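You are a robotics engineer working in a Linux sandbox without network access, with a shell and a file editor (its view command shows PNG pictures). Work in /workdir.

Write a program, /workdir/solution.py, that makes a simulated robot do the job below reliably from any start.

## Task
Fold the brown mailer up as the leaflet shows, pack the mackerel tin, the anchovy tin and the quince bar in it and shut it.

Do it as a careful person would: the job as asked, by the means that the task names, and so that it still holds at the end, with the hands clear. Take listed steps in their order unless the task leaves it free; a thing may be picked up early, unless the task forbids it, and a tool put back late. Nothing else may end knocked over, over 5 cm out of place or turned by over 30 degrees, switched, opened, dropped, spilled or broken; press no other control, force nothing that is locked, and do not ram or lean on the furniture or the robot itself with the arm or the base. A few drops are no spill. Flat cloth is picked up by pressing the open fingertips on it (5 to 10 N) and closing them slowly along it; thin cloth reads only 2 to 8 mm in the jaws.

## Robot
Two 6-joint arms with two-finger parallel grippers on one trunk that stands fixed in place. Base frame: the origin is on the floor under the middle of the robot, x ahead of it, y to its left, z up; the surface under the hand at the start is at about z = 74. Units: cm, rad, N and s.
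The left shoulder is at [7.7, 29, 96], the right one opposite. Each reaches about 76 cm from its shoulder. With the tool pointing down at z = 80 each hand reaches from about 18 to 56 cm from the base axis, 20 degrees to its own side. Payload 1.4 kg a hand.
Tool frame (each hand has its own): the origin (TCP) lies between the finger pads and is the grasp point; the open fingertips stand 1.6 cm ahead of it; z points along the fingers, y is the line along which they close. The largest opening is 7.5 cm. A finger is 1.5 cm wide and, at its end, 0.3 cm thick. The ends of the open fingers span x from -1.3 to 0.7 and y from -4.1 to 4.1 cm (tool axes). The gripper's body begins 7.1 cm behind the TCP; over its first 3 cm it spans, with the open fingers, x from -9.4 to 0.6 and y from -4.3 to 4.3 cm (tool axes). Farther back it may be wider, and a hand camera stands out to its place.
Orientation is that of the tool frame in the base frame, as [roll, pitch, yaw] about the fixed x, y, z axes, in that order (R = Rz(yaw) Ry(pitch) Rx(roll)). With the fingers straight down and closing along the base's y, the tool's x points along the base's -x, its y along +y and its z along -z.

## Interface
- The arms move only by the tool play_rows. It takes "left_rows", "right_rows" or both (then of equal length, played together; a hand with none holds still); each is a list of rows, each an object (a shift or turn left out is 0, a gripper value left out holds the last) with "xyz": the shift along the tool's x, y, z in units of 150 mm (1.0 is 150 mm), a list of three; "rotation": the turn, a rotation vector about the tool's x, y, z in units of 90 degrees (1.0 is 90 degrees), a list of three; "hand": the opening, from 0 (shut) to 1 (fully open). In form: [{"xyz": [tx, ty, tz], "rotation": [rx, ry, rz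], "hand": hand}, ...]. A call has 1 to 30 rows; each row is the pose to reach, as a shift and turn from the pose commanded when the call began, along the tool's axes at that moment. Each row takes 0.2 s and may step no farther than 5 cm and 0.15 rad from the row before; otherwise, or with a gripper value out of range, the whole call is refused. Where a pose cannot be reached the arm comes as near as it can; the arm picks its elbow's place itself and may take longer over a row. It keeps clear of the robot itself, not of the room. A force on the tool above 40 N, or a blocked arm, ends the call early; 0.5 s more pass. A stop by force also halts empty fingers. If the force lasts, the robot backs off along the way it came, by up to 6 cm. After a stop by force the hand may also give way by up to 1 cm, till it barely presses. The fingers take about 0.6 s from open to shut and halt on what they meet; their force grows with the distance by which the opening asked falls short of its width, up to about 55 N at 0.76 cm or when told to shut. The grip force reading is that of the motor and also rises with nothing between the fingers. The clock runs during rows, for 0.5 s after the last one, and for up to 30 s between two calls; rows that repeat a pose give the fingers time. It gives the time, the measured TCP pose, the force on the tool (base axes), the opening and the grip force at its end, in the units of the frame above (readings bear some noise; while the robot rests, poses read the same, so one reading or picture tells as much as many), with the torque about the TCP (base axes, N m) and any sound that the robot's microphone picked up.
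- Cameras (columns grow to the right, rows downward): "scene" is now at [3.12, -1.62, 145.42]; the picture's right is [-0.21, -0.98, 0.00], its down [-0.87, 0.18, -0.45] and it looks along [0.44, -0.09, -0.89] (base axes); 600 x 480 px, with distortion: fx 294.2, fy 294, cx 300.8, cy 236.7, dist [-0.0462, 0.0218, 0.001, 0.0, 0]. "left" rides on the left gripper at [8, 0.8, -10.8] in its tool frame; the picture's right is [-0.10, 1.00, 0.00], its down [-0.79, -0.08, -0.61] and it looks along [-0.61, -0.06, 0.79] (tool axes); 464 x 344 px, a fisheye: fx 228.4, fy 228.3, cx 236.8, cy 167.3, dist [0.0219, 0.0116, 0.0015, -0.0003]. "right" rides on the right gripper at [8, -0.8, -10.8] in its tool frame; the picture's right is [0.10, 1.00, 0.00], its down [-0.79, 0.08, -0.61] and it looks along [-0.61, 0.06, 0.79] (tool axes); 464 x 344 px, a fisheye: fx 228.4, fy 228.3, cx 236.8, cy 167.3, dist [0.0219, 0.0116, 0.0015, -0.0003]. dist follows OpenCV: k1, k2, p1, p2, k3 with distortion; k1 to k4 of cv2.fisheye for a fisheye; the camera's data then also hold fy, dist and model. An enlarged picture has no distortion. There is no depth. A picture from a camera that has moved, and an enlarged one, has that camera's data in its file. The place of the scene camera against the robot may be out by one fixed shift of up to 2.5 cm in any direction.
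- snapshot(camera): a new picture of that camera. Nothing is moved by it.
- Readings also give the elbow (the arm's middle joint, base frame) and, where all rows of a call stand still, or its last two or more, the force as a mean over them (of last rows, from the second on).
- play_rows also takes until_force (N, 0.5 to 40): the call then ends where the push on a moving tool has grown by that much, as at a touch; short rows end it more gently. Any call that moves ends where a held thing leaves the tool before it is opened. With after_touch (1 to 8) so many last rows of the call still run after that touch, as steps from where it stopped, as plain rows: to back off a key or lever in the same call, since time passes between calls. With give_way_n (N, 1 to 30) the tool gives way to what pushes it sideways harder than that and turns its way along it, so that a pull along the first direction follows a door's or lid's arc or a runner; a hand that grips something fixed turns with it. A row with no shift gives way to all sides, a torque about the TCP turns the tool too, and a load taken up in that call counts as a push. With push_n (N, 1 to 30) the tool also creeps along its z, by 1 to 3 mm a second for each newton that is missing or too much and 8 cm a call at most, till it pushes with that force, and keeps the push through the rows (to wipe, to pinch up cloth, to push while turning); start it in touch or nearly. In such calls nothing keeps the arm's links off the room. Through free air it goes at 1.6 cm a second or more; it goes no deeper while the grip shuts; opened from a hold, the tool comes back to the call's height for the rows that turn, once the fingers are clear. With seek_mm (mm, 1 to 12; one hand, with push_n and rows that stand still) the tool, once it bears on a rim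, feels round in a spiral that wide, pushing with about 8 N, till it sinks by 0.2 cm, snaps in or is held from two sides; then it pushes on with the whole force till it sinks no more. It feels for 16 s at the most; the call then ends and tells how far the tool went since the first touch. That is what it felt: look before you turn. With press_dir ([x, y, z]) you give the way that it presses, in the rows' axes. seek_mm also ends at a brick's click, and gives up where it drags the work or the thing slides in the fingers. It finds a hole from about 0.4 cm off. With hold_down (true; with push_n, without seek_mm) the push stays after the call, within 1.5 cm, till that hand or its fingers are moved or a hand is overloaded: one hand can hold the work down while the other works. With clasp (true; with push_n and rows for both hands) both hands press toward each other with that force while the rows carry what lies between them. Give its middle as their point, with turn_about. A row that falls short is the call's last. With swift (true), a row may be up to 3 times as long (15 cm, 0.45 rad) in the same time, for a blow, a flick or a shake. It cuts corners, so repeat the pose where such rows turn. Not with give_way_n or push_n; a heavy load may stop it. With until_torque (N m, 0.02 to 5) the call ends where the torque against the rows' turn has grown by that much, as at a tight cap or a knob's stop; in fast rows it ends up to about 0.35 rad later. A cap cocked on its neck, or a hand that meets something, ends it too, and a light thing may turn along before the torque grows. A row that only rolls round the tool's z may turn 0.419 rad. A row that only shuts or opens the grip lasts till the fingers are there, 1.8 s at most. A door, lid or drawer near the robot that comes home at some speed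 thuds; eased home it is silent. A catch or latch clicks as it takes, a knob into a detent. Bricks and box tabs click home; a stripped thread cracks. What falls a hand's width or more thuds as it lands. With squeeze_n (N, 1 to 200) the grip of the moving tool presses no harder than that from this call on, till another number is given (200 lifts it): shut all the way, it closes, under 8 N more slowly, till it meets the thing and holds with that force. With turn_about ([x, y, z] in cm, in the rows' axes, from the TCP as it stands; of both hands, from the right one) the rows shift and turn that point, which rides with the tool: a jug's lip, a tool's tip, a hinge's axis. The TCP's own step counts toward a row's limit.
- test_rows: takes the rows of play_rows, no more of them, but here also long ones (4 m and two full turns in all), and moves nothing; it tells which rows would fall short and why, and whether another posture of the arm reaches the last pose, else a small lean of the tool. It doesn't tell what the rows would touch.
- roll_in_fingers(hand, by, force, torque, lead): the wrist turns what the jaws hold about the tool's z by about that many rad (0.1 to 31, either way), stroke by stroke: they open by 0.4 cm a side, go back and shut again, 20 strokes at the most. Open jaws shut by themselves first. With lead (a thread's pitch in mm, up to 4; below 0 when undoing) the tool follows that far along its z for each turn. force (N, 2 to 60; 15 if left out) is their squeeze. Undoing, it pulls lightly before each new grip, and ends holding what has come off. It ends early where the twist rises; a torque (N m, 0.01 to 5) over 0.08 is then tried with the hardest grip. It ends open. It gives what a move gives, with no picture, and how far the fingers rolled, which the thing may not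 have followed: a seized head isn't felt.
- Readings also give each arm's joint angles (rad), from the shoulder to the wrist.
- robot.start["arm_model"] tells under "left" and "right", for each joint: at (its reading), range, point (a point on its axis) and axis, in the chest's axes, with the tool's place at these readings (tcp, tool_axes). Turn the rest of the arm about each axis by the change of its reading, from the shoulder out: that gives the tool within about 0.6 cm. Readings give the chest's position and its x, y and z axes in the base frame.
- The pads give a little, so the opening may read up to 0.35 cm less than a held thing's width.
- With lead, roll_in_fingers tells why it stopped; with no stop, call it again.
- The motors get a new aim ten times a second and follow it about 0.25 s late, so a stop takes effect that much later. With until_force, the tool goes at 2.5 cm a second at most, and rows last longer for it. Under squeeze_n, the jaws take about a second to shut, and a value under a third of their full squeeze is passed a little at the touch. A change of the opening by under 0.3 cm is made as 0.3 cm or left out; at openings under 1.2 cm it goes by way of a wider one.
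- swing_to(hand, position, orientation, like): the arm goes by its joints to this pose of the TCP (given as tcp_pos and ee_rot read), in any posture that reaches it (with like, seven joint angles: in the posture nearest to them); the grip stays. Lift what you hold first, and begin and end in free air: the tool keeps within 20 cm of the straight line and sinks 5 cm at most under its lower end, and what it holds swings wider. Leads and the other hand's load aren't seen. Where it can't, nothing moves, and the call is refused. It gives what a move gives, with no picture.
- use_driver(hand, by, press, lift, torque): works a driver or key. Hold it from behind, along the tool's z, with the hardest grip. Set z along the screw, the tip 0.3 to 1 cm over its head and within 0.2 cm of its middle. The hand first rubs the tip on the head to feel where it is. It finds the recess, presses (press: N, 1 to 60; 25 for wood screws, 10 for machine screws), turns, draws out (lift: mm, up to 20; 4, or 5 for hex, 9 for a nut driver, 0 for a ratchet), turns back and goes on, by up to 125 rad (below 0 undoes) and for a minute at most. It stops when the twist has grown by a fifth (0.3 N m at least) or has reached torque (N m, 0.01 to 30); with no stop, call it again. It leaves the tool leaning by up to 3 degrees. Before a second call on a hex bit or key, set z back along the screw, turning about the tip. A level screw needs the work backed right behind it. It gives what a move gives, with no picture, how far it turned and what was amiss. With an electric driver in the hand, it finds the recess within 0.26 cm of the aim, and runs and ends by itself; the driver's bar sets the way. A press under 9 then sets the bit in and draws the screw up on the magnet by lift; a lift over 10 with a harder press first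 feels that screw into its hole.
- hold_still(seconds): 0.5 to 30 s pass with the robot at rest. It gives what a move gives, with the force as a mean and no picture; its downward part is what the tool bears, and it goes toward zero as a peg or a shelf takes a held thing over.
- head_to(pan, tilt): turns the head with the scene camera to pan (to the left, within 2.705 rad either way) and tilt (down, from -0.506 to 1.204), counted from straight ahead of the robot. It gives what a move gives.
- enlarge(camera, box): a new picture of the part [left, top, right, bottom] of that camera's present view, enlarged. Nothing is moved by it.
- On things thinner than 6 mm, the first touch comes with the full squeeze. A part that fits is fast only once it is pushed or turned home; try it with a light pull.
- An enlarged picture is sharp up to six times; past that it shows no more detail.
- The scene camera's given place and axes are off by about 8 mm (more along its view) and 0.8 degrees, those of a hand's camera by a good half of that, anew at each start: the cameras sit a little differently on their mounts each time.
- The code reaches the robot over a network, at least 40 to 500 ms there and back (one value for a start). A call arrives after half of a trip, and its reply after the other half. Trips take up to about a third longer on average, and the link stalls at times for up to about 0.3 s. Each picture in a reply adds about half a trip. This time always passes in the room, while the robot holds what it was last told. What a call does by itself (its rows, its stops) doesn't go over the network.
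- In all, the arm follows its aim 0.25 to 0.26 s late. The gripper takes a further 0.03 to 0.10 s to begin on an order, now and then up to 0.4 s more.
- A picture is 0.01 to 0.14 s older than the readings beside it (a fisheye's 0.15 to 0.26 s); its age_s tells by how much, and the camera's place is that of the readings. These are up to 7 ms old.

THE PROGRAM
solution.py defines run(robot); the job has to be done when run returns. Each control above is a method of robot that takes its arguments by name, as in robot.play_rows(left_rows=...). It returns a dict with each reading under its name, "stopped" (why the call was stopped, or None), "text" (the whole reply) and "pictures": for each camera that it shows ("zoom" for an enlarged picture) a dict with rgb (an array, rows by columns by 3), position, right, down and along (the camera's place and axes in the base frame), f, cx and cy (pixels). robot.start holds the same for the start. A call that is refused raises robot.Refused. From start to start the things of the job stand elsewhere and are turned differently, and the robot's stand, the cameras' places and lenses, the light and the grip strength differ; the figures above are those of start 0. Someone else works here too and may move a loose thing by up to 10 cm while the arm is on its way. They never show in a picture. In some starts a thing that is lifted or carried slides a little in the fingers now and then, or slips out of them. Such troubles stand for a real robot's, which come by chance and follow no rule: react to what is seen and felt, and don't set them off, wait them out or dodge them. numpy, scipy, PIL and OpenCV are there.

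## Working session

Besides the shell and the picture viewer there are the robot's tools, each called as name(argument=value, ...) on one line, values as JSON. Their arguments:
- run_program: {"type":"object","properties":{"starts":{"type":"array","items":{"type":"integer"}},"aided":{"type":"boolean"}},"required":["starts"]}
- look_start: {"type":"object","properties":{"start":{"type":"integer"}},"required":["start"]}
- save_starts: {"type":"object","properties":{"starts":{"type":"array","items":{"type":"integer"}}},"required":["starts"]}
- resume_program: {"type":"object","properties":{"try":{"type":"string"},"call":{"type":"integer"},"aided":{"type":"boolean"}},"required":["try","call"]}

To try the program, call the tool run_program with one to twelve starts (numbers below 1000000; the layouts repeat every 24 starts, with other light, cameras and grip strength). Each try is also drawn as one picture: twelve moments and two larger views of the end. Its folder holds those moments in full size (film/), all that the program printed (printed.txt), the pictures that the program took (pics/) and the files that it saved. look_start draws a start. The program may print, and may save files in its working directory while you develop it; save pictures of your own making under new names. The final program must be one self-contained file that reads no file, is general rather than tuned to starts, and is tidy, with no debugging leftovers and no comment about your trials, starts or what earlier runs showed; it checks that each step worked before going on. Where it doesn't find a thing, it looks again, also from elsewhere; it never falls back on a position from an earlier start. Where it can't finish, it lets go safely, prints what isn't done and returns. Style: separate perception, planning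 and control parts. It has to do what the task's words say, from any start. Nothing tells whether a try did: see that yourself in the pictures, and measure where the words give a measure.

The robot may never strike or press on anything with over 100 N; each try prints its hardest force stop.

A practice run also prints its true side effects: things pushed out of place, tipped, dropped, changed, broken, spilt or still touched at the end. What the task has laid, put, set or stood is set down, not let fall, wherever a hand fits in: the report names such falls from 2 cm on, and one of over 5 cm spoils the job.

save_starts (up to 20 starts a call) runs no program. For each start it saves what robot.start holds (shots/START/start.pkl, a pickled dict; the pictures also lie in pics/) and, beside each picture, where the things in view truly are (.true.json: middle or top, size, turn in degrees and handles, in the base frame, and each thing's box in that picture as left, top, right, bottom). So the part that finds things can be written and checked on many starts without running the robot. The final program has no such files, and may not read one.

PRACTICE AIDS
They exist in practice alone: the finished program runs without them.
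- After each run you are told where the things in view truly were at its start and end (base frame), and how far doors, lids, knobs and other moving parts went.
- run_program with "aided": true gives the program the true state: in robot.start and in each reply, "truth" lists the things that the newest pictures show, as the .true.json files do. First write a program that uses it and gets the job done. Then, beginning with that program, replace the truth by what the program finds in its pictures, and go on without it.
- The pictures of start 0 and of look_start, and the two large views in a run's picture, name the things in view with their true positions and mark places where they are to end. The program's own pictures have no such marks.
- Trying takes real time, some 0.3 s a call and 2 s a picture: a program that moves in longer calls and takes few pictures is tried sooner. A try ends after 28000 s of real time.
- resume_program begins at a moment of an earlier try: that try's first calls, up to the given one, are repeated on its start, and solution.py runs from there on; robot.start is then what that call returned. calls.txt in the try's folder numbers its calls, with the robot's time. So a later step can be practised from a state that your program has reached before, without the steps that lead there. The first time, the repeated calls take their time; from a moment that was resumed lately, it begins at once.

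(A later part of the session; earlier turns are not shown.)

```bash
cd /workdir; cat dev/kin.py dev/mot.py dev/util.py
```

```text
import math
import numpy as np
from scipy.spatial.transform import Rotation as Rot

SIDE = {'left': 1.0, 'right': -1.0}
Q_LO = np.array([-2.583, -1.535, 0.035, -1.535, 0.035, -2.059])
Q_HI = np.array([3.019, 2.059, 3.054, 1.535, 3.106, 2.059])
UPPER, FORE, FORE_BEND, WRIST, HAND, CRANK = 26.4, 25.22, 0.240, 7.39, 16.63, 4.42

def unit(v):
    v = np.asarray(v, float)
    return v / np.linalg.norm(v)

def rot(axis, angle):
    return Rot.from_rotvec(unit(axis) * angle).as_matrix()

def ik(hand, p, R):
    """Joint angles (elbow up) for a tool pose, or None when out of reach."""
    s = SIDE[hand]
    w = np.asarray(p) - HAND * R[:, 2] - CRANK * R[:, 0] - (6.0, 30.0 * s, 96.0)
    head = math.atan2(w[1], w[0])
    er = np.array([math.cos(head), math.sin(head), 0.0]); en = np.array([-er[1], er[0], 0.0])
    z = R[:, 2]
    pitch = math.atan2(z @ er, z[2]) % (2 * math.pi)
    side = math.asin(max(-1, min(1, z @ en)))
    link = er * math.sin(pitch) + np.array([0, 0, math.cos(pitch)])
    r = math.hypot(w[0], w[1]) - 2.0 - WRIST * math.sin(pitch)
    h = w[2] - WRIST * math.cos(pitch)
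    d = math.hypot(r, h)
    c = (d * d - UPPER ** 2 - FORE ** 2) / (2 * UPPER * FORE)
    if abs(c) > 1:
        return None
    bend = math.acos(c)
    q2 = math.atan2(r, h) - math.atan2(FORE * math.sin(bend), UPPER + FORE * c)
    q4 = bend + FORE_BEND
    x0 = np.cross(en, link)
    y0 = np.cross(z, x0)
    roll = math.atan2(R[:, 0] @ y0, R[:, 0] @ x0)
    return np.array([-s * head, q2, q4, pitch - q2 - q4, math.pi / 2 + s * side, -s * roll])

def margin(hand, p, R):
    q = ik(hand, p, R)
    if q is None: return -1.0
    return float(min((q - Q_LO).min(), (Q_HI - q).min(), q[2] - FORE_BEND - 0.1))

def arm_points(hand, p, R):
    q = ik(hand, p, R); s = SIDE[hand]
    er = np.array([math.cos(-s * q[0]), math.sin(-s * q[0]), 0]); ez = np.array([0, 0, 1.0])
    sh = np.array([6, 30 * s, 96.0]) + 2 * er
    el = sh + UPPER * (er * math.sin(q[1]) + ez * math.cos(q[1]))
    a = q[1] + q[2] - FORE_BEND
    wr = el + FORE * (er * math.sin(a) + ez * math.cos(a))
    return sh, el, wr, np.asarray(p) - HAND * R[:, 2] - CRANK * R[:, 0]

def frame(z, x):
    z = unit(z); x = np.asarray(x, float); x = unit(x - (x @ z) * z)
    return np.column_stack([x, np.cross(z, x), z])

def arm_spheres(hand, p, R, opening):
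    """Centres and radii of spheres that cover a hand, its wrist and its forearm."""
    q = ik(hand, p, R); s = SIDE[hand]
    _, _, wr, W = arm_points(hand, p, R)
    er = np.array([math.cos(-s * q[0]), math.sin(-s * q[0]), 0]); en = np.array([-er[1], er[0], 0])
    link = unit(W - wr); out = np.cross(link, en)
    fore = er * math.sin(q[1] + q[2]) + np.array([0, 0, math.cos(q[1] + q[2])])
    T = lambda *v: p + R @ np.array(v, float)
    o = 3.75 * opening; C = []
    for k in (1, -1):
        C += [(T(0, k * (o + .1), 1.3), T(0, k * (o + .9), -5), .4), (T(0, k * (o + .1), 1.3), T(-6, k * (o + 1), -5), .3),
              (T(-.5, k * (o + 1.1), -6), T(-8.3, k * (o + 1.1), -6), .8)]
    C += [(T(x, -3.2, -8.1), T(x, 3.2, -8.1), .9) for x in (-.6, -4.4, -8.2)]
    C += [(T(-4.4, 0, -10), T(-4.4, 0, -18), 2.5), (T(8, 0, -10.8), T(4, 0, -11.3), 1.2),
          (W + .9 * out + 1.3 * link, W + 6.9 * out + 1.3 * link, 3.3), (wr, wr + .1 * en, 4.9),
          (wr + 2.9 * out, W + 4.1 * out, 3.0), (wr - 3 * fore, wr - 22 * fore, 3.5)]
    t = np.linspace(0, 1, 6)[:, None]
    return np.vstack([a + (b - a) * t for a, b, _ in C]), np.repeat([c[2] for c in C], 6)

def arm_gap(left, right):
    (a, ra), (b, rb) = left, right
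    return float((np.linalg.norm(a[:, None] - b, axis=2) - ra[:, None] - rb).min())

def plate_gap(sph):
    b, r = sph
    return float((np.hypot(np.maximum(b[:, 0] - 20.8, 0), b[:, 2] - 87.0) - r).min())

def chain(hand, q):
    """Joint axes, points on them, and the tool pose at joint angles q."""
    s = SIDE[hand]; ez = np.array([0, 0, 1.0])
    er = np.array([math.cos(-s * q[0]), math.sin(-s * q[0]), 0]); en = np.array([-er[1], er[0], 0])
    way = lambda a: er * math.sin(a) + ez * math.cos(a)
    foot = np.array([6, 30 * s, 96.0]); sh = foot + 2 * er
    el = sh + UPPER * way(q[1]); wr = el + FORE * way(q[1] + q[2] - FORE_BEND)
    link = way(q[1] + q[2] + q[3]); W = wr + WRIST * link
    side = s * (q[4] - math.pi / 2); z = link * math.cos(side) + en * math.sin(side)
    x0 = np.cross(en, link); x = x0 * math.cos(-s * q[5]) + np.cross(z, x0) * math.sin(-s * q[5])
    R = np.column_stack([x, np.cross(z, x), z])
    return np.array([-s * ez, en, en, en, -s * x0, -s * z]), np.array([foot, sh, el, wr, W, W]), W + HAND * z + CRANK * x, R

def fk(hand, q):
    return chain(hand, q)[2:]

def lever(hand, q, point):
    """Rows: how far (cm) a point on the tool moves per radian of each joint."""
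    axes, pts, _, _ = chain(hand, q)
    return np.cross(axes, point - pts)
TIP = np.array([0.0, 0.0, 1.6])
KP = np.array([80, 80, 80, 10, 10, 10.0])
FRICTION = np.array([.5, 1.0, 1.0, .09, .09, .09])
class Aim:
    """A point of the tool (off) at a place, with an orientation, pushing with force F."""
    def __init__(s, pt, R, F=(0, 0, 0), g=None, off=TIP):
        s.pt, s.R, s.F, s.g, s.off = np.array(pt, float), R, np.array(F, float), g, np.array(off, float)
    @property
    def p(s): return s.pt - s.R @ s.off
    def but(s, **k):
        d = dict(pt=s.pt, R=s.R, F=s.F, g=None, off=s.off); d.update(k); return Aim(**d)
    def toward(s, o, t):
        a = s.p + s.R @ o.off
        R = s.R @ Rot.from_rotvec(t * Rot.from_matrix(s.R.T @ o.R).as_rotvec()).as_matrix()
        return Aim(a + t * (o.pt - a), R, s.F + t * (o.F - s.F), o.g, o.off)
    def command(s, h):
        q = ik(h, s.p, s.R)
        if q is None or not s.F.any(): return s.p, s.R
        return fk(h, q + lever(h, q, s.pt) @ s.F / 100 / KP)
def turn_between(A, B): return np.linalg.norm(Rot.from_matrix(A.T @ B).as_rotvec())
class Arms:
    def __init__(self, robot):
        self.robot = robot; self.r = robot.start; self.n = self.clicks = 0; self.log = []
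        self.cmd = {h: self.meas(h) for h in SIDE}
        self.aim = {h: Aim(self.tip(h), self.meas(h)[1]) for h in SIDE}
        self.T = {}; self.keep(self.r)
    def keep(self, r):
        if 'left_tcp_pos' in r: self.r = r
        for t in r.get('truth') or []: self.T[t['name'].replace('brown mailer ', '')] = t
        return r
    def call(self, name, **k):
        self.n += 1
        r = self.keep(getattr(self.robot, name)(**k))
        self.clicks += r['text'].count('click')
        for l in r['text'].split('\n'):
            if l and not l.startswith(('left_', 'right_', 'chest', 'head', 'clock', 'taken', 'stopped in', 'stops so')) and 'joints allow' not in l and 'times; it' not in l: print('  #', self.n, l[:170])
        return r
    def meas(self, h):
        return np.array(self.r[h + '_tcp_pos'], float), Rot.from_euler('xyz', self.r[h + '_ee_rot']).as_matrix()
    def tip(self, h, off=TIP):
        p, R = self.meas(h); return p + R @ off
    def push(self, h):
        q = ik(h, *self.meas(h)); qc = ik(h, *self.cmd[h])
        if q is None or qc is None: return np.zeros(3)
        J = lever(h, q, self.tip(h, self.aim[h].off)) / 100
        return np.linalg.lstsq(J / FRICTION[:, None], KP * (qc - q) / FRICTION, rcond=None)[0]
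    def swing(self, h, a):
        q = ik(h, a.p, a.R); k = {}
        if q is not None: k['like'] = [float(v) for v in np.insert(q, 2, 0.0)]
        r = self.call('swing_to', hand=h, position=[float(v) for v in a.p], orientation=[float(v) for v in Rot.from_matrix(a.R).as_euler('xyz')], **k)
        self.cmd[h] = (a.p, a.R); self.aim[h] = a
        if r['stopped']: raise RuntimeError('swing')
        return r
    def move(self, step=2.0, turn=0.12, hold=0, **kw):
        paths = {h: kw.pop(h) for h in SIDE if h in kw}
        paths = {h: v if isinstance(v, list) else [v] for h, v in paths.items()}
        n = max(len(v) for v in paths.values())
        rows = {h: [] for h in paths}; cur = {h: self.aim[h] for h in paths}
        for i in range(n):
            tg = {h: v[min(i, len(v) - 1)] for h, v in paths.items()}; m = 1
            for h in paths:
                a, b = cur[h].command(h), tg[h].command(h)
                m = max(m, math.ceil(max(np.linalg.norm(a[0] - b[0]) / step, turn_between(a[1], b[1]) / turn) - 1e-6))
            for h in paths:
                rows[h] += [cur[h].toward(tg[h], j / m) for j in range(1, m + 1)]; cur[h] = tg[h]
        for h in paths: rows[h] += [rows[h][-1]] * hold
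        todo = [{h: (*rows[h][i].command(h), rows[h][i].g, rows[h][i]) for h in paths} for i in range(len(rows[h]))]
        while todo:
            m = max(max(np.linalg.norm(w[0] - self.cmd[h][0]) / 4.9, turn_between(w[1], self.cmd[h][1]) / .147) for h, w in todo[0].items())
            if m > 1:
                todo.insert(0, {h: ((w[0] + self.cmd[h][0]) / 2, Rot.from_matrix([w[1], self.cmd[h][1]]).mean().as_matrix(), *w[2:]) for h, w in todo[0].items()}); continue
            n = 1
            while n < min(30, len(todo)) and all(np.linalg.norm(w[0] - todo[n - 1][h][0]) < 4.9 and turn_between(w[1], todo[n - 1][h][1]) < .147 for h, w in todo[n].items()): n += 1
            args = {}
            for h in paths:
                p0, R0 = self.cmd[h]; out = []
                for w in todo[:n]:
                    p, R, g, _ = w[h]
                    if margin(h, p, R) < -0.01: print('  !reach', h, p.round(1), None if ik(h, p, R) is None else ik(h, p, R).round(2))
                    row = {'xyz': (R0.T @ (p - p0) / 15).tolist(), 'rotation': (Rot.from_matrix(R0.T @ R).as_rotvec() / (math.pi / 2)).tolist()}
                    if g is not None: row['hand'] = float(g)
                    out.append(row)
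                args[h + '_rows'] = out
            r = self.call('play_rows', **args, **kw)
            if r['stopped'] and 'left the tool' in r['stopped']:
                n = int(r['stopped'].split()[3])
                for h in paths: self.aim[h] = todo[n - 1][h][3]; self.cmd[h] = self.meas(h)
                todo = todo[n - 1:]; continue
            for h in paths: self.aim[h] = todo[n - 1][h][3]; self.cmd[h] = todo[n - 1][h][:2]
            todo = todo[n:]
            if 'out of reach' in r['text'] or r['stopped']: raise RuntimeError(str(r['stopped']))
        return r
np.set_printoptions(precision=2, suppress=True, linewidth=200)
np.set_printoptions(precision=2, suppress=True, linewidth=200)
import pickle, os, json
def proj(p,P):
    d=np.asarray(P)-p['position']; z=d@p['along']
    return np.array([p['f']*(d@p['right'])/z+p['cx'],p['f']*(d@p['down'])/z+p['cy']])
AB={'front wall':'F','back wall':'B','lid':'Ld','tuck flap':'Tk','left front ear':'lfe','left back ear':'lbe','right front ear':'rfe','right back ear':'rbe','left outer wall':'lo','left wall top':'lt','left inner wall':'li','right outer wall':'ro','right wall top':'rt','right inner wall':'ri','left lid wing':'lw','right lid wing':'rw'}
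def vs(v,n=1): return ','.join(f'{x:.{n}f}' for x in v)
LAST={}
def st(A,tag='',hands=()):
    m=A.T['brown mailer']; B=Box(A); s=f"{A.n} {tag} "; now=np.array([*m['centre'],m['yaw']/4,m['tilt']/4])
    if abs(now-LAST.get('box',0)).max()>.29: LAST['box']=now; s+=f"box {vs(m['centre'])} {m['yaw']:.0f} t{m['tilt']} "
    for n,a in AB.items():
        if n in A.T and abs(A.T[n]['now']-LAST.get(n,0))>1.5: LAST[n]=A.T[n]['now']; s+=f"{a}={LAST[n]:.0f} "
    for h in hands:
        s+=f" |{h[0]} {vs(B.loc(A.tip(h,A.aim[h].off)))} F {vs(B.R.T@A.push(h))}"
        if .02<A.r[h+'_grip_width']<7.3: s+=f" w{A.r[h+'_grip_width']}"
    if getattr(type(A.robot),'local',0):
        s+='  '+A.robot.touched()
        if FILM: A.robot.view(f'{A.n} {tag}'[:30],**FILM)
    print(s)
FILM={}
def lean(tilt,toward,xdir):
    """tool pointing down, its body leaning by tilt deg toward heading 'toward' (deg); camera side at heading xdir"""
    t=np.radians(toward); x=np.radians(xdir)
    return rot([-math.sin(t),math.cos(t),0],np.radians(tilt))@frame([0,0,-1],[math.cos(x),math.sin(x),0])
def zoom(A,P,w=70):
    sc=A.sc; c=proj(sc,P)
    return A.call('enlarge',camera='scene',box=[int(c[0]-w),int(c[1]-w*.8),int(c[0]+w),int(c[1]+w*.8)])
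def snap(A): A.sc=A.call('snapshot',camera='scene')['pictures']['scene']
def park(A):
    A.swing('left',Aim([25,45,98],lean(0,0,180))); A.swing('right',Aim([25,-45,98],lean(0,0,180))); snap(A)
FLIP=np.diag([1,-1,1.])
class Box:
    """mailer frame; m=-1 mirrors X (and swaps the hands)"""
    def __init__(s,A,m=1,pose=None):
        if pose is None: t=A.T['brown mailer']; pose=(*t['centre'][:2],t['yaw'])
        s.pose=np.array(pose,float); s.yaw=pose[2]; s.m=m
        s.R=rot([0,0,1],math.radians(s.yaw))@np.diag([m,1,1.]); s.c=np.array([*pose[:2],74.0])
        s.L,s.Rt=('left','right') if m>0 else ('right','left'); s.T=np.eye(3) if m>0 else FLIP
    def P(s,X,Y,Z): return s.c+s.R@np.array([X,Y,Z],float)
    def aim(s,pt,R,F=(0,0,0),g=None,off=TIP): return Aim(s.P(*pt),s.R@R@s.T,s.R@np.array(F,float),g,s.T@np.array(off,float))
    def loc(s,p): return s.R.T@(p-s.c)
    def at(s,A,h): return s.loc(A.tip(h,A.aim[h].off))
def gaps(A):
    S={h:arm_spheres(h,*A.cmd[h],A.r[h+'_grip_width']/7.5) for h in SIDE}
    return round(arm_gap(S['left'],S['right']),1),round(plate_gap(S['left']),1),round(plate_gap(S['right']),1)
def RX(d): return rot([1,0,0],math.radians(d))
def RY(d): return rot([0,1,0],math.radians(d))
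def RZ(d): return rot([0,0,1],math.radians(d))
def cs(a): return math.cos(math.radians(a)),math.sin(math.radians(a))
def hz(A,h,off,w=40):
    """zoom of the hand camera about a tool point"""
    s=-SIDE[h]*-1
    pos=np.array([8,.8*s,-10.8]); ri=unit([-.10*s,1,0]); al=unit([-.61,-.06*s,.79]); dn=np.cross(al,ri)
    d=np.array(off,float)-pos; x,y,z=d@ri,d@dn,d@al; r=math.hypot(x,y); th=math.atan2(r,z)
    u,v=236.8+228.4*th*x/r,167.3+228.4*th*y/r
    return A.call('enlarge',camera=h,box=[int(u-w),int(v-w*.75),int(u+w),int(v+w*.75)])
def ck(A,name):
    if type(A.robot).__name__=='M' or hasattr(type(A.robot),'local'): return
    pickle.dump({k:(v if k!='aim' else {h:a.__dict__ for h,a in v.items()}) for k,v in A.__dict__.items() if k in('n','cmd','aim','T','sc','mem')},open(f'ck_{name}.pkl','wb')); print('CK',name,A.n)
def load(A,run,name):
    d=pickle.load(open(f'/workdir/runs/{run}/ck_{name}.pkl','rb'))
    for h,a in d.pop('aim').items(): A.aim[h]=Aim(**a)
    A.__dict__.update(d)
    if 'left_tcp_pos' not in A.robot.start: A.call('hold_still',seconds=.5)
```

```bash
cd /workdir; cat dev/s1.py dev/s2.py dev/s3.py dev/s4.py dev/e1.py dev/b.sh
```

```text
SPOTS=np.array([(a*x,y) for a in(1,-1) for x,y in((7,-9.5),(12.5,-9.3),(12.5,9.3),(7.5,3.5),(7.5,-3.5),(13.5,3.5),(13.5,-3.5),(20.5,3),(20.5,-3),(7,9.5),(6.5,16),(6.5,22),(5,28))]+[(0,-9),(0,9.5),(0,19),(0,28)])
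def wrap(a): return (a+180)%360-180
def reaching(h,p,least=12):
    """Orientation that leans toward the hand's shoulder as far as needed to reach p."""
    d=np.array([6,30*SIDE[h]])-p[:2]; hd=math.degrees(math.atan2(d[1],d[0]))
    return lean(float(np.clip((np.hypot(*d)-40)*2.2+least,least,42)),hd,hd)
def plan_stroke(pose,goal):
    d=1.35*np.array([goal[0]-pose[0],goal[1]-pose[1],wrap(goal[2]-pose[2])]); best=None
    for part in (1,.75,.5,.33,.2):
        if abs(d[2])*part>75: continue
        n=max(2,int(abs(d[2])*part/10)+1)
        boxes=[Box(None,pose=pose+d*part*t) for t in np.linspace(0,1,n)]
        ok={}
        for h in SIDE:
            ok[h]=[]
            for s in SPOTS:
                P=[b.P(*s,.3) for b in boxes]
                if all(p[0]>29 and p[1]*SIDE[h]>-8 and margin(h,p-reaching(h,p)@TIP,reaching(h,p))>.1 for p in P): ok[h].append(np.array(P))
        for a in ok['left']:
            for b in ok['right']:
                if (a[:,1]-b[:,1]).min()<15: continue
                score=part*min(np.linalg.norm(a[0]-b[0]),34)**1.5
                if best is None or score>best[0]: best=(score,a,b,part)
    return best
def drag(A,goal):
    for k in range(8):
        B=Box(A); pose=B.pose
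        if np.hypot(*(pose-goal)[:2])<1.5 and abs(wrap(pose[2]-goal[2]))<5: break
        _,a,b,part=plan_stroke(pose,goal); paths=dict(left=a,right=b); N=6
        up=np.array([0,0,1.])
        A.move(**{h:[Aim(P[0]+6*up,reaching(h,P[0]),g=0),Aim(P[0]+1.5*up,reaching(h,P[0]))] for h,P in paths.items()},step=4)
        A.move(**{h:Aim(P[0],reaching(h,P[0]),-N*up) for h,P in paths.items()},step=.8)
        go={}
        for h,P in paths.items():
            P=P+up*(A.tip(h)[2]-P[0,2]); V=np.gradient(P,axis=0); V/=np.maximum(np.linalg.norm(V,axis=1),.3)[:,None]
            go[h]=[Aim(p,reaching(h,p),N*(.4*v-up)) for p,v in zip(P,V)]
        A.move(**go,step=2)
        st(A,f'drag {part} sep {np.linalg.norm(a[0]-b[0]):.0f} '+vs(B.loc(a[0])[:2])+' '+vs(B.loc(b[0])[:2])+' lag '+' '.join(vs((A.tip(h)-go[h][-1].pt)[:2]) for h in SIDE))
        A.move(**{h:[Aim(A.tip(h),A.aim[h].R,-2*up),Aim(A.tip(h)+5*up,A.aim[h].R)] for h in SIDE},step=2)
def press(A,B,h,XY,R,N=20,above=7):
    """Set the shut fingers on the card and hold it down; gives the aim for a sideways counter force."""
    A.move(**{h:[B.aim((*XY,above),R,g=0),B.aim((*XY,2),R)]},step=4)
    A.move(**{h:B.aim((*XY,.5),R,(0,0,-5))},step=.7); p=B.at(A,h)
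    hold=lambda fx=0,fy=0,R=R:B.aim(p,R,(fx,fy,-N))
    A.move(**{h:hold()},step=.8)
    return hold
def lift_off(A,h,up=6):
    a=A.aim[h]; p=A.tip(h,a.off); A.move(**{h:[a.but(pt=p,F=(0,0,-2)),a.but(pt=p+[0,0,1],F=(0,0,0)),a.but(pt=p-up*a.R[:,2],F=(0,0,0))]},step=2)

class Plane:
    """Upright plane in the mailer frame: u runs outward along heading `out`, at the sideways offset of `origin`."""
    def __init__(s,B,origin,out,xdir):
        s.B,s.o,s.out,s.xdir=B,np.array([*origin,0.]),out,xdir; s.e=np.array([*cs(out),0]); s.up=np.array([0,0,1.])
    def aim(s,u,z,tl,F=(0,0),g=None,off=TIP,skew=0,turn=0):
        k=skew*np.sign(cs(s.xdir-s.out)[1])
        R=rot(np.cross(s.up,s.e),math.radians(turn))@RZ(12*k)@rot(s.e,math.radians(-8*k))@lean(tl,s.out,s.xdir)
        return s.B.aim(s.o+u*s.e+z*s.up,R,F[0]*s.e+F[1]*s.up,g,off)
    def outer(s,g): return (0,(3.75*g+.1)*np.sign(cs(s.xdir-s.out)[1]),1.6)
    def inner(s,g): return (0,-s.outer(g)[1],1.6)
    def at(s,A,h):
        p=s.B.at(A,h)-s.o; return p@s.e,p[2]
def edge_lift(A,h,V,length,top,N=8,T=1.5,skew=1,dbg=0):
    f=lambda u,z,F=(0,0),a=0:V.aim(u,z,10,F,1,V.outer(1),skew,a)
    o='left' if h=='right' else 'right'; held=A.aim[o]; brace=lambda n:held.but(F=V.B.R@(n*V.e-22*V.up))
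    A.move(**{h:[f(length+2.5,6),f(length+1.4,1.2)]},step=4)
    A.move(**{h:f(length+1.4,0,(0,-4)),o:brace(0)},step=1); z0=V.at(A,h)[1]
    A.move(**{h:f(length,z0,(-N-1,-3)),o:brace(.5*N)},step=.7); r,z1=V.at(A,h); u0=r-length
    def arc(a,N,T,dr=0):
        c,s=cs(a); return f(u0+(length+dr)*c,z0+(length+dr)*s,(-N*c-T*s,-N*s+T*c),a*.25)
    As=[0,20/length,48/length,*np.linspace(95/length,top,8)]
    for part in ([As[:4]]+[[a] for a in As[4:]] if dbg else [As]):
        A.move(**{h:[arc(a,N,T) for a in part]},step=3); u,z=V.at(A,h)
        st(A,f'lift u0 {u0:.1f} z{z0:.1f},{z1:.1f} end r{math.hypot(u-u0,z-z0):.1f} a{math.degrees(math.atan2(z-z0,u-u0)):.0f}/{part[-1]:.0f}',[h])
    A.move(**{h:[arc(top,0,0),arc(top,0,0,2.5)],o:brace(0)},step=1.5); st(A,'rel')
def front_wall(A,skip=0):
    B=Box(A); h,o='left','right'; X=2.5
    if not skip: hold=press(A,B,o,(X,9.5),lean(25,90,0),N=22); edge_lift(A,h,Plane(B,(X,6.4),-90,0),19.06,54); ck(A,'lift')
    V=Plane(B,(X,-6.4),-90,0); low=lambda g:(0,3.75*g+.1,1.6)
    f=lambda u,z,g=1:V.aim(u,z,45,g=g,off=low(g))
    A.move(**{h:[f(11,9),f(8,1.2),f(5.5,1.2),f(3.2,3)]},step=3); st(A,'under',[h])
    lift_off(A,o); st(A,'free',[h])
    A.move(**{h:[f(3.2,3,g) for g in (.8,.6,.4,.2,0)]},hold=4,squeeze_n=200); st(A,'pinched',[h])
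    A.move(**{o:Aim([28,-30,92],lean(0,0,180))},step=4)
    def arc(a,r=3.5,N=0,g=None,shift=0):
        c,s=cs(a); r+=2; return V.aim(r*c+shift,.15+r*s,90-a,(0,-N),g,(0,0,-.4))
    A.move(**{h:[arc(a) for a in (45,60,75,90)]+[arc(100,N=3,shift=1)]}); st(A,100,[h])
    A.move(**{h:[arc(80),arc(58),arc(58,g=.25),arc(58,g=.25),arc(58,3),arc(58,3,g=0)]},hold=3); st(A,'regrip',[h])
    A.move(**{h:[arc(a,3,N=2,shift=max(0,a-80)*.12) for a in (75,90,105,120,138)]}); st(A,138,[h])
    for a,N in ((145,12),(150,18),(154,23)):
        A.move(**{h:arc(a,3,N=N,shift=7)},step=.7,hold=1); st(A,a,[h])
    A.move(**{h:[arc(140,3,2,shift=7)]+[arc(a,3,shift=(a-80)*.12) for a in (120,100)]+[arc(85,3,2)]}); st(A,'back')
def back_wall(A):
    B=Box(A); h,o='right','left'; X=1.5
    V=Plane(B,(X,6.4),90,0); Ro=lean(35,-90,0)
    def arc(a,r,T=0,N=0):
        c,s=cs(a); return V.aim(r*c+.4*s,.15+r*s-.2*c,np.interp(a,[90,150],[45,8]),(-T*s,T*c-N),0)
    A.move(**{h:[V.aim(28,7,45,g=0),V.aim(27,1,45),V.aim(23,1,45),arc(14,21)]},step=3); st(A,'under')
    a=A.aim[o].but(F=(0,0,0)); A.move(**{o:[a]+[a.but(g=.3)]*3+[a.but(pt=a.pt+[0,0,5.5])]}); st(A,'rel')
    hold=press(A,B,o,(X,-2.5),lean(5,-90,0),N=20,above=8.5); st(A,'held')
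    A.move(**{o:hold(R=Ro)},step=3); st(A,'leant'); B=Box(A); V=Plane(B,(X,6.4),90,0)
    A.move(**{h:[arc(a,21,.5) for a in range(25,80,10)]},step=3); st(A,'75',[h]); snap(A)
    A.move(**{h:[arc(80,15,1),arc(85,9,2),arc(90,5.2,3),arc(105,5.2,4),arc(120,5.2,4),arc(135,5.2,5),arc(138,5.2,5,5)]},step=2); st(A,'138',[h])
    A.move(**{o:[hold(R=Ro).but(F=(0,0,0)),B.aim((X,-3,1.5),Ro),B.aim((X,-6.5,7.5),Ro),B.aim((X,-21,8),Ro)]},step=3); st(A,'away',[h])
    for a,N in ((145,10),(155,12),(165,14)):
        A.move(**{h:[arc(a,5.2,4,N)]},step=.6,hold=2); st(A,a,[h])
    A.move(**{h:[arc(a,5.2,T) for a,T in ((150,3),(135,2),(120,1),(100,0),(80,0))]},step=1.5); st(A,'rel')
    A.move(**{h:[V.aim(12,8,45),V.aim(22,16,20)]},step=4)
def pinch_front(A,h,xdir,X):
    B=Box(A); V=Plane(B,(X,-6.4),-90,xdir); a0=A.T['front wall']['now']
    def arc(a,r,F=0,g=None):
        c,s=cs(a); return V.aim(r*c,.15+r*s,90-a,(0,-F),g)
    A.move(**{h:[arc(a0,12,g=.5),arc(a0,8),arc(a0,4)]},step=3,turn=.14)
    A.move(**{h:[arc(a0,4,g=0)]},hold=4,squeeze_n=200); st(A,'pinched',[h]); A.move(**{h:[arc(a,4) for a in np.linspace(a0,85,3)]})
    return B,V,arc,a0
def carry(A,h,B,goal,keep=False):
    a=A.aim[h]; pt=B.loc(a.pt); R=B.R.T@a.R; d=np.array([goal[0]-B.pose[0],goal[1]-B.pose[1],wrap(goal[2]-B.yaw)])
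    A.move(**{h:[Box(None,pose=B.pose+d*t).aim(pt+[0,0,.2],R) for t in np.linspace(0,1,7)]},step=2,turn=.1)
    if keep: return A.move(**{h:A.aim[h].but(F=(0,0,-3))})
    a=A.aim[h]; A.move(**{h:[a.but(g=.7)]*3+[a.but(pt=a.pt-8*a.R[:,2])]}); st(A,'carried')
def turn_box(A):
    h='left'; B,V,arc,a0=pinch_front(A,h,0,2.5)
    snap(A); carry(A,h,Box(A),(39,3,-120)); snap(A)
    A.move(left=Aim([30,33,92],lean(0,0,180)),step=4)
    h='right'; A.move(right=Aim([30,-20,90],lean(0,0,-120)),step=4); B,V,arc,a0=pinch_front(A,h,0,3); carry(A,h,B,(39,0,-90))
    A.move(right=Aim([30,-25,92],lean(0,0,180)),step=4); snap(A); st(A,'turned'); zoom(A,Box(A).P(0,0,5),90)
def ear(A,m,end,top=175):
    B=Box(A,m); h=B.Rt
    def f(e,z=2.6,r=4.2,T=0,g=0):
        c,s=cs(e); d=np.array([c,-end*s,0]); out=np.array([s,end*c,0])
        p=np.array([10,6.6*end,z])+r*d+.5*out; I=lambda *v:np.interp(e,[0,45,110,170],v)
        R=lean(I(35,35,27,27),I(0,-15,-65,-90),I(260,240,215,205)) if end>0 else lean(I(15,18,20,14),I(0,-20,-45,0),I(195,210,215,190))
        return B.aim(p,R,-T*out,g)
    a=f(-55); A.move(**{h:[f(0,12,9),a.but(pt=a.pt-7*a.R[:,2],g=0),a]},step=3,turn=.14); st(A,'behind')
    A.move(**{h:[f(e,T=1.5) for e in np.linspace(-25,top,11)]},step=2); st(A,'ear',[h])
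    A.move(**{h:[f(e) for e in (150,125,100,75)]+[f(60,8,7)]},step=2.5); st(A,'rel')
def ears(A,m):
    B=Box(A,m); o=B.L
    hold=press(A,B,o,(-4.5,-1.5),RX(20)@lean(15,180,-100),N=15,above=11); snap(A); st(A,'held')
    ear(A,m,1); ear(A,m,-1)
def stroke_ear(A,m,end,stay=False):
    B=Box(A,m); h=B.Rt; R=lean(45,0,180); wall=A.T['back wall' if end>0 else 'front wall']['now']
    def f(a,N=0,T=0,up=0):
        c,s=cs(a); Y=6.4+5.9*c-3.3*s; w=min(7.5,Y+.3)
        return B.aim((10.6,end*(Y-w/2-.2),5.9*s+3.3*c+up),R,(0,-end*T,-N),w/7.5,(-2.7,0,-.55))
    A.move(**{h:[f(wall,up=4),f(wall,up=1.5)]},step=3,turn=.14,hold=1)
    A.move(**{h:[f(wall,4)]},step=.6); st(A,'on',[h])
    A.move(**{h:[f(a,5,1) for a in np.linspace(wall,95,7)[1:]]},step=2); st(A,'down',[h])
    if stay: A.move(**{h:f(93,14,1)},step=.6); st(A,'stay',[h])
    else: A.move(**{h:[f(85,up=.5),f(80,up=4)]},step=1.5); st(A,'up')
def side_aim(B,X,z,tl,F=(0,0),g=None,off=TIP,Y=-1,back=20):
    return B.aim((X,Y,z),RY(tl)@lean(back,-90,-90),(F[0],0,F[1]),g,off)
def let_go(A,h):
    a=A.aim[h].but(F=(0,0,0)); A.move(**{h:[a,a.but(g=.45),a.but(),a.but(),a.but(pt=a.pt-9*a.R[:,2])]},squeeze_n=200); st(A,'rel')
def roll2(A,m,r=3.6):
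    A.clicks=0; B=Box(A,m); h,o=B.Rt,B.L; held=A.aim[o]; brace=lambda n:held.but(F=B.R@np.array([n,0,-15.]))
    def up(a,T=0,d=6.3+r):
        c,s=cs(a); return side_aim(B,10.33+d*c+.35*s,.15+d*s-.35*c,45,(-T*s,T*c),0,back=np.interp(a,[20,70],[5,22]))
    def over(t,T):
        c,s=cs(t); tl=45-t/6; w=np.interp(t,[20,60,90],[0,6,6.6]); a=np.interp(t,[30,90],[r,5.4])
        return side_aim(B,10.33-a*s+.35*c,6.45+a*c+.2*s,tl,(-T*c-s,-T*s),w/7.5,(0,w/2,1.6),back=22)
    def down(i,b=4.9):
        c,s=cs(i); tl=30*max(0,70-i)/70; cl,sl=cs(tl); w=(b*c+.85+.1*s)/cl
        return side_aim(B,10.48,6.4-b*s-w*sl,tl,(-2,-4*c),w/7.5,(0,-w/2,1.6),back=22)
    A.move(**{h:[up(a,1.5) for a in (15,30,45,60,75,90)]},step=2); st(A,'upright',[h])
    A.move(**{h:[over(t,T) for t,T in ((0,4),(15,6),(30,5))],o:brace(5)},step=1); st(A,'t30',[h])
    A.move(**{h:[over(t,4) for t in (45,60,75,90)],o:brace(0)},step=1); st(A,'t90',[h])
    A.move(**{h:[down(i) for i in (0,15,30,42,52,60)]},step=.5,turn=.05); st(A,60,[h])
    A.move(**{h:[down(i) for i in (66,70,74,78,82,86)]},hold=1); st(A,86,[h])
def lock(A,m):
    B=Box(A,m); h=B.Rt
    f=lambda z,w=1.6:side_aim(B,10.48,z,0,(-1.5,3*(z>2)),w/7.5,(0,-w/2,1.6),back=22)
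    g=lambda z,N:side_aim(B,10,z,0,(-1,-N),0,back=22)
    for S in (14,12,16,10,14):
        for way in ([g(2,0)]*7,[g(1.3,16),g(1,28),g(1,28),g(1,28)],[g(1.3,0),f(1.3),f(1.3),f(2.2)]):
            r=A.move(**{h:way},step=.7,squeeze_n=S); st(A,f"S{S} {r[h+'_grasp_force']}",[h])
        if A.clicks>=2: break
def tilt_under(A,m,X=-4):
    B=Box(A,m); h,o=B.Rt,B.L; a0=A.T['front wall']['now']
    def arc(a,r,g=None,F=0):
        c,s=cs(a); return B.aim((X,-6.4-r*c,.15+r*s),RX(90-a)@lean(25,180,180),(0,0,-F),g)
    A.move(**{h:side_aim(B,27,11,30,g=0,back=5)},step=4)
    A.move(**{o:[arc(a0,12,.5),arc(a0,8),arc(a0,3)]},step=3,turn=.14)
    A.move(**{o:[arc(a0,3,0)]},hold=4,squeeze_n=200); st(A,'pinched',[o])
    a=arc(88,3); Q=B.R@RX(-6)@RY(-4)@B.R.T; c=B.P(-23,6.4,0)
    A.move(**{o:[a,a.but(pt=c+Q@(a.pt-c),R=Q@a.R)]},step=1); st(A,'tilted',[o])
    A.move(**{h:[side_aim(B,26,1,45,back=5),side_aim(B,21.5,1,45,back=5)]},step=3); st(A,'under',[h])
    A.move(**{o:[a,arc(90,3,F=15)]},step=1); st(A,'down',[o])
GOODS={'mackerel tin':(10,5.4,2,15),'anchovy tin':(10,4.6,1.8,15),'quince bar':(9.6,4.4,1.8,4.5)}
UP=np.array([0,0,1.])
def home(A,*hands): A.move(**{h:Aim([30,30*SIDE[h],92],lean(0,0,180)) for h in hands or SIDE},step=4,turn=.14)
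def grasp_aim(h,x,y,yaw):
    best=max((Aim([x,y,74.3],lean(25,a,a)) for a in (yaw,yaw+180)),key=lambda a:margin(h,a.p,a.R))
    return best if margin(h,best.p,best.R)>.05 else None
def pick(A,name):
    t=A.T[name]; x,y=t['centre'][:2]; h='left' if y>0 else 'right'; a=grasp_aim(h,x,y,t['yaw'])
    A.move(**{h:[a.but(pt=a.pt+9*UP,g=1),a.but(pt=a.pt+3*UP)]},step=4,turn=.14); A.move(**{h:a.but(F=-2*UP)},step=1)
    A.move(**{h:[a.but(g=0)]*8},squeeze_n=GOODS[name][3]); z=A.tip(h)[2]-74; print(name,A.r[h+'_grip_width'],A.r[h+'_grasp_force'],z)
    A.move(**{h:[a.but(g=0)]*8}); print(name,A.r[h+'_grip_width'],A.r[h+'_grasp_force'],z)
    A.move(**{h:a.but(pt=a.pt+4*UP)},step=1.5)
    return h,z
def pack(A,name,X,floor):
    h,z=pick(A,name); B=Box(A); f=lambda X,Y,up,N=0,g=None:B.aim((X,Y,z+up),lean(25,-90,-90),(0,0,-N),g); s=-SIDE[h]
    A.move(**{h:[f(20*s,-1,4.5),f(16*s,-1,9),f(X,-.2,9)]},step=3); st(A,'over',[h])
    A.move(**{h:[f(X,.1,6),f(X,.4,floor+1),f(X,.4,floor,3)]},step=1); st(A,'down',[h])
    g=(GOODS[name][1]+.9)/7.5
    A.move(**{h:[f(X,.4,floor,1,g)]*4+[f(X,.4,floor+3),f(X,-.5,10)]},step=2,squeeze_n=200); home(A,h); snap(A)
    t=A.T[name]; print(name,vs(Box(A).loc(np.array(t['centre']))),t['yaw'],t['tilt'])
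def hold_front(A,m,X=-5):
    B=Box(A,m); o=B.L; f=lambda r,g=None,F=0:B.aim((X,-6.5,r),lean(28,180,180),(0,0,-F),g)
    A.move(**{o:[f(12,.5),f(8),f(3.5)]},step=3,turn=.14)
    A.move(**{o:[f(3.5,0)]*4+[f(3.5,F=10)]},squeeze_n=200); st(A,'held',[o])
def wing(A,m):
    B=Box(A,m); h=B.Rt
    def f(e,T=0,r=3.9,z=11):
        c,s=cs(e); out=np.array([s,c,0]); I=lambda *v:np.interp(e,[0,60,120,175],v)
        return B.aim(np.array([9.2+r*c,6.7-r*s,z])+.5*out,lean(I(45,45,50,60),I(10,-15,-50,-75),I(-85,-90,-85,-80)),-T*out,0)
    A.move(**{h:[f(0,r=11,z=15),f(-20,r=9,z=13),f(-35)]},step=3,turn=.14); st(A,'behind',[h])
    for part in ((-15,0,20,40),(60,80,100),(120,140,160),(175,185)):
        A.move(**{h:[f(e,3.5) for e in part]},step=1.5); st(A,part[-1],[h])
    A.move(**{h:[f(e) for e in (160,135,110,85)]+[f(70,r=9,z=14)]},step=2); st(A,'rel')
def lid_aim(B,a,v,T=0,N=0,X=5.5,off=0):
    c,s=cs(a); n=np.array([0,c,s]); I=lambda *w:np.interp(a,[0,45,90],w)
    return B.aim(np.array([X,6.5-v*s,6.45+v*c])+(I(.7,.5,.3)+off)*n,lean(I(55,40,30),I(20,10,0),I(-65,-70,-70)),-T*n-N*UP,0)
def bend_lid(A):
    B=Box(A); h='right'
    A.move(right=[lid_aim(B,0,13,X=22),lid_aim(B,0,12,X=17,off=4),lid_aim(B,0,9,off=2)],step=3,turn=.14); st(A,'behind',[h])
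    A.move(right=[lid_aim(B,a,9,3) for a in (0,10,20,30)],step=1.5); st(A,30,[h])
    a=A.aim['left'].but(F=(0,0,0)); A.move(right=lid_aim(B,30,9,2,1),left=[a,a.but(g=.4),a.but(),a.but(pt=a.pt-5*a.R[:,2]),a.but(pt=B.P(-12,-13,12))]); st(A,'free',[h])
    A.move(right=[lid_aim(B,a,9,1,2) for a in (40,50,60,70,80,88)],step=1.5); st(A,88,[h])
    A.move(right=[lid_aim(B,a,9) for a in (70,55,40)],step=2); st(A,'rel')
def tuck(A):
    B=Box(A); h='left'
    def f(ld,tk,r=4.3,T=0,X=-4.5,off=0,N=0):
        c,s=cs(ld); c2,s2=cs(ld+tk); n=np.array([0,c2,s2]); I=lambda *w:np.interp(ld+tk,[90,170],w)
        return B.aim(np.array([X,6.4-12.44*s-r*s2,6.45+12.44*c+r*c2])+(.45+off)*n,lean(I(25,45),I(180,235),I(200,200)),-T*n-N*UP,0)
    A.move(right=[lid_aim(B,45,3,off=1.5)],step=2); A.move(right=[lid_aim(B,a,3,1,N) for a,N in ((50,3),(70,6),(86,8))],step=.7); st(A,'pressed',['right'])
    A.move(left=[f(75,0,off=6,X=-14),f(75,0,off=3),f(85,0,T=2)],step=3,turn=.14); st(A,'on',[h])
    for part in (((86,15),(86,30),(85,50)),((82,70),(77,82)),((70,90),(62,96),(57,103)),((57,112),)):
        A.move(left=[f(ld,tk,np.interp(tk,[0,90],[4,4]),4.5) for ld,tk in part],right=[lid_aim(B,ld,3,1,6) for ld,tk in part],step=1); st(A,part[-1],[h])
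    A.move(left=[f(ld,tk,4,T,N=1) for ld,tk,T in((63,110,4),(69,105,3),(73,100,2))],right=lid_aim(B,80,3,1,10),step=.7); st(A,'in',[h])
    A.move(left=[f(73,98,3.5,off=2),f(65,60,5,off=2),f(65,0,-1.5,off=2)],step=2); st(A,'off')
    A.move(left=[f(a,0,-1.5,N=N) for a,N in((75,2),(85,5),(91,10))],step=1,hold=2); st(A,'shut',[h])
    lift_off(A,'right'); lift_off(A,'left'); home(A); st(A,'end')
def shut(A):
    for m in (-1,1):
        hold_front(A,m); wing(A,m); B=Box(A,m)
        if m<0: let_go(A,B.L); home(A); snap(A)
        ck(A,f'wing{m}')
    bend_lid(A); snap(A); ck(A,'lid'); tuck(A)
def sides(A):
    for m in (1,-1):
        tilt_under(A,m); snap(A); roll2(A,m); lock(A,m); B=Box(A,m); let_go(A,B.Rt); let_go(A,B.L); snap(A); ck(A,f'side{m}')
    A.move(left=Aim([30,30,92],lean(0,0,180)),right=Aim([30,-30,92],lean(0,0,180)),step=4); snap(A); zoom(A,Box(A).P(0,0,8),80); st(A,'end'); ck(A,'box')
def run(robot):
    A=Arms(robot); load(A,'072_start23','str'); snap(A); lift_off(A,'left',12); sides(A)
#!/bin/bash
# build an experiment into solution.py
cd /workdir; cat dev/kin.py dev/mot.py "$@" > solution.py; python3 -m py_compile solution.py
```

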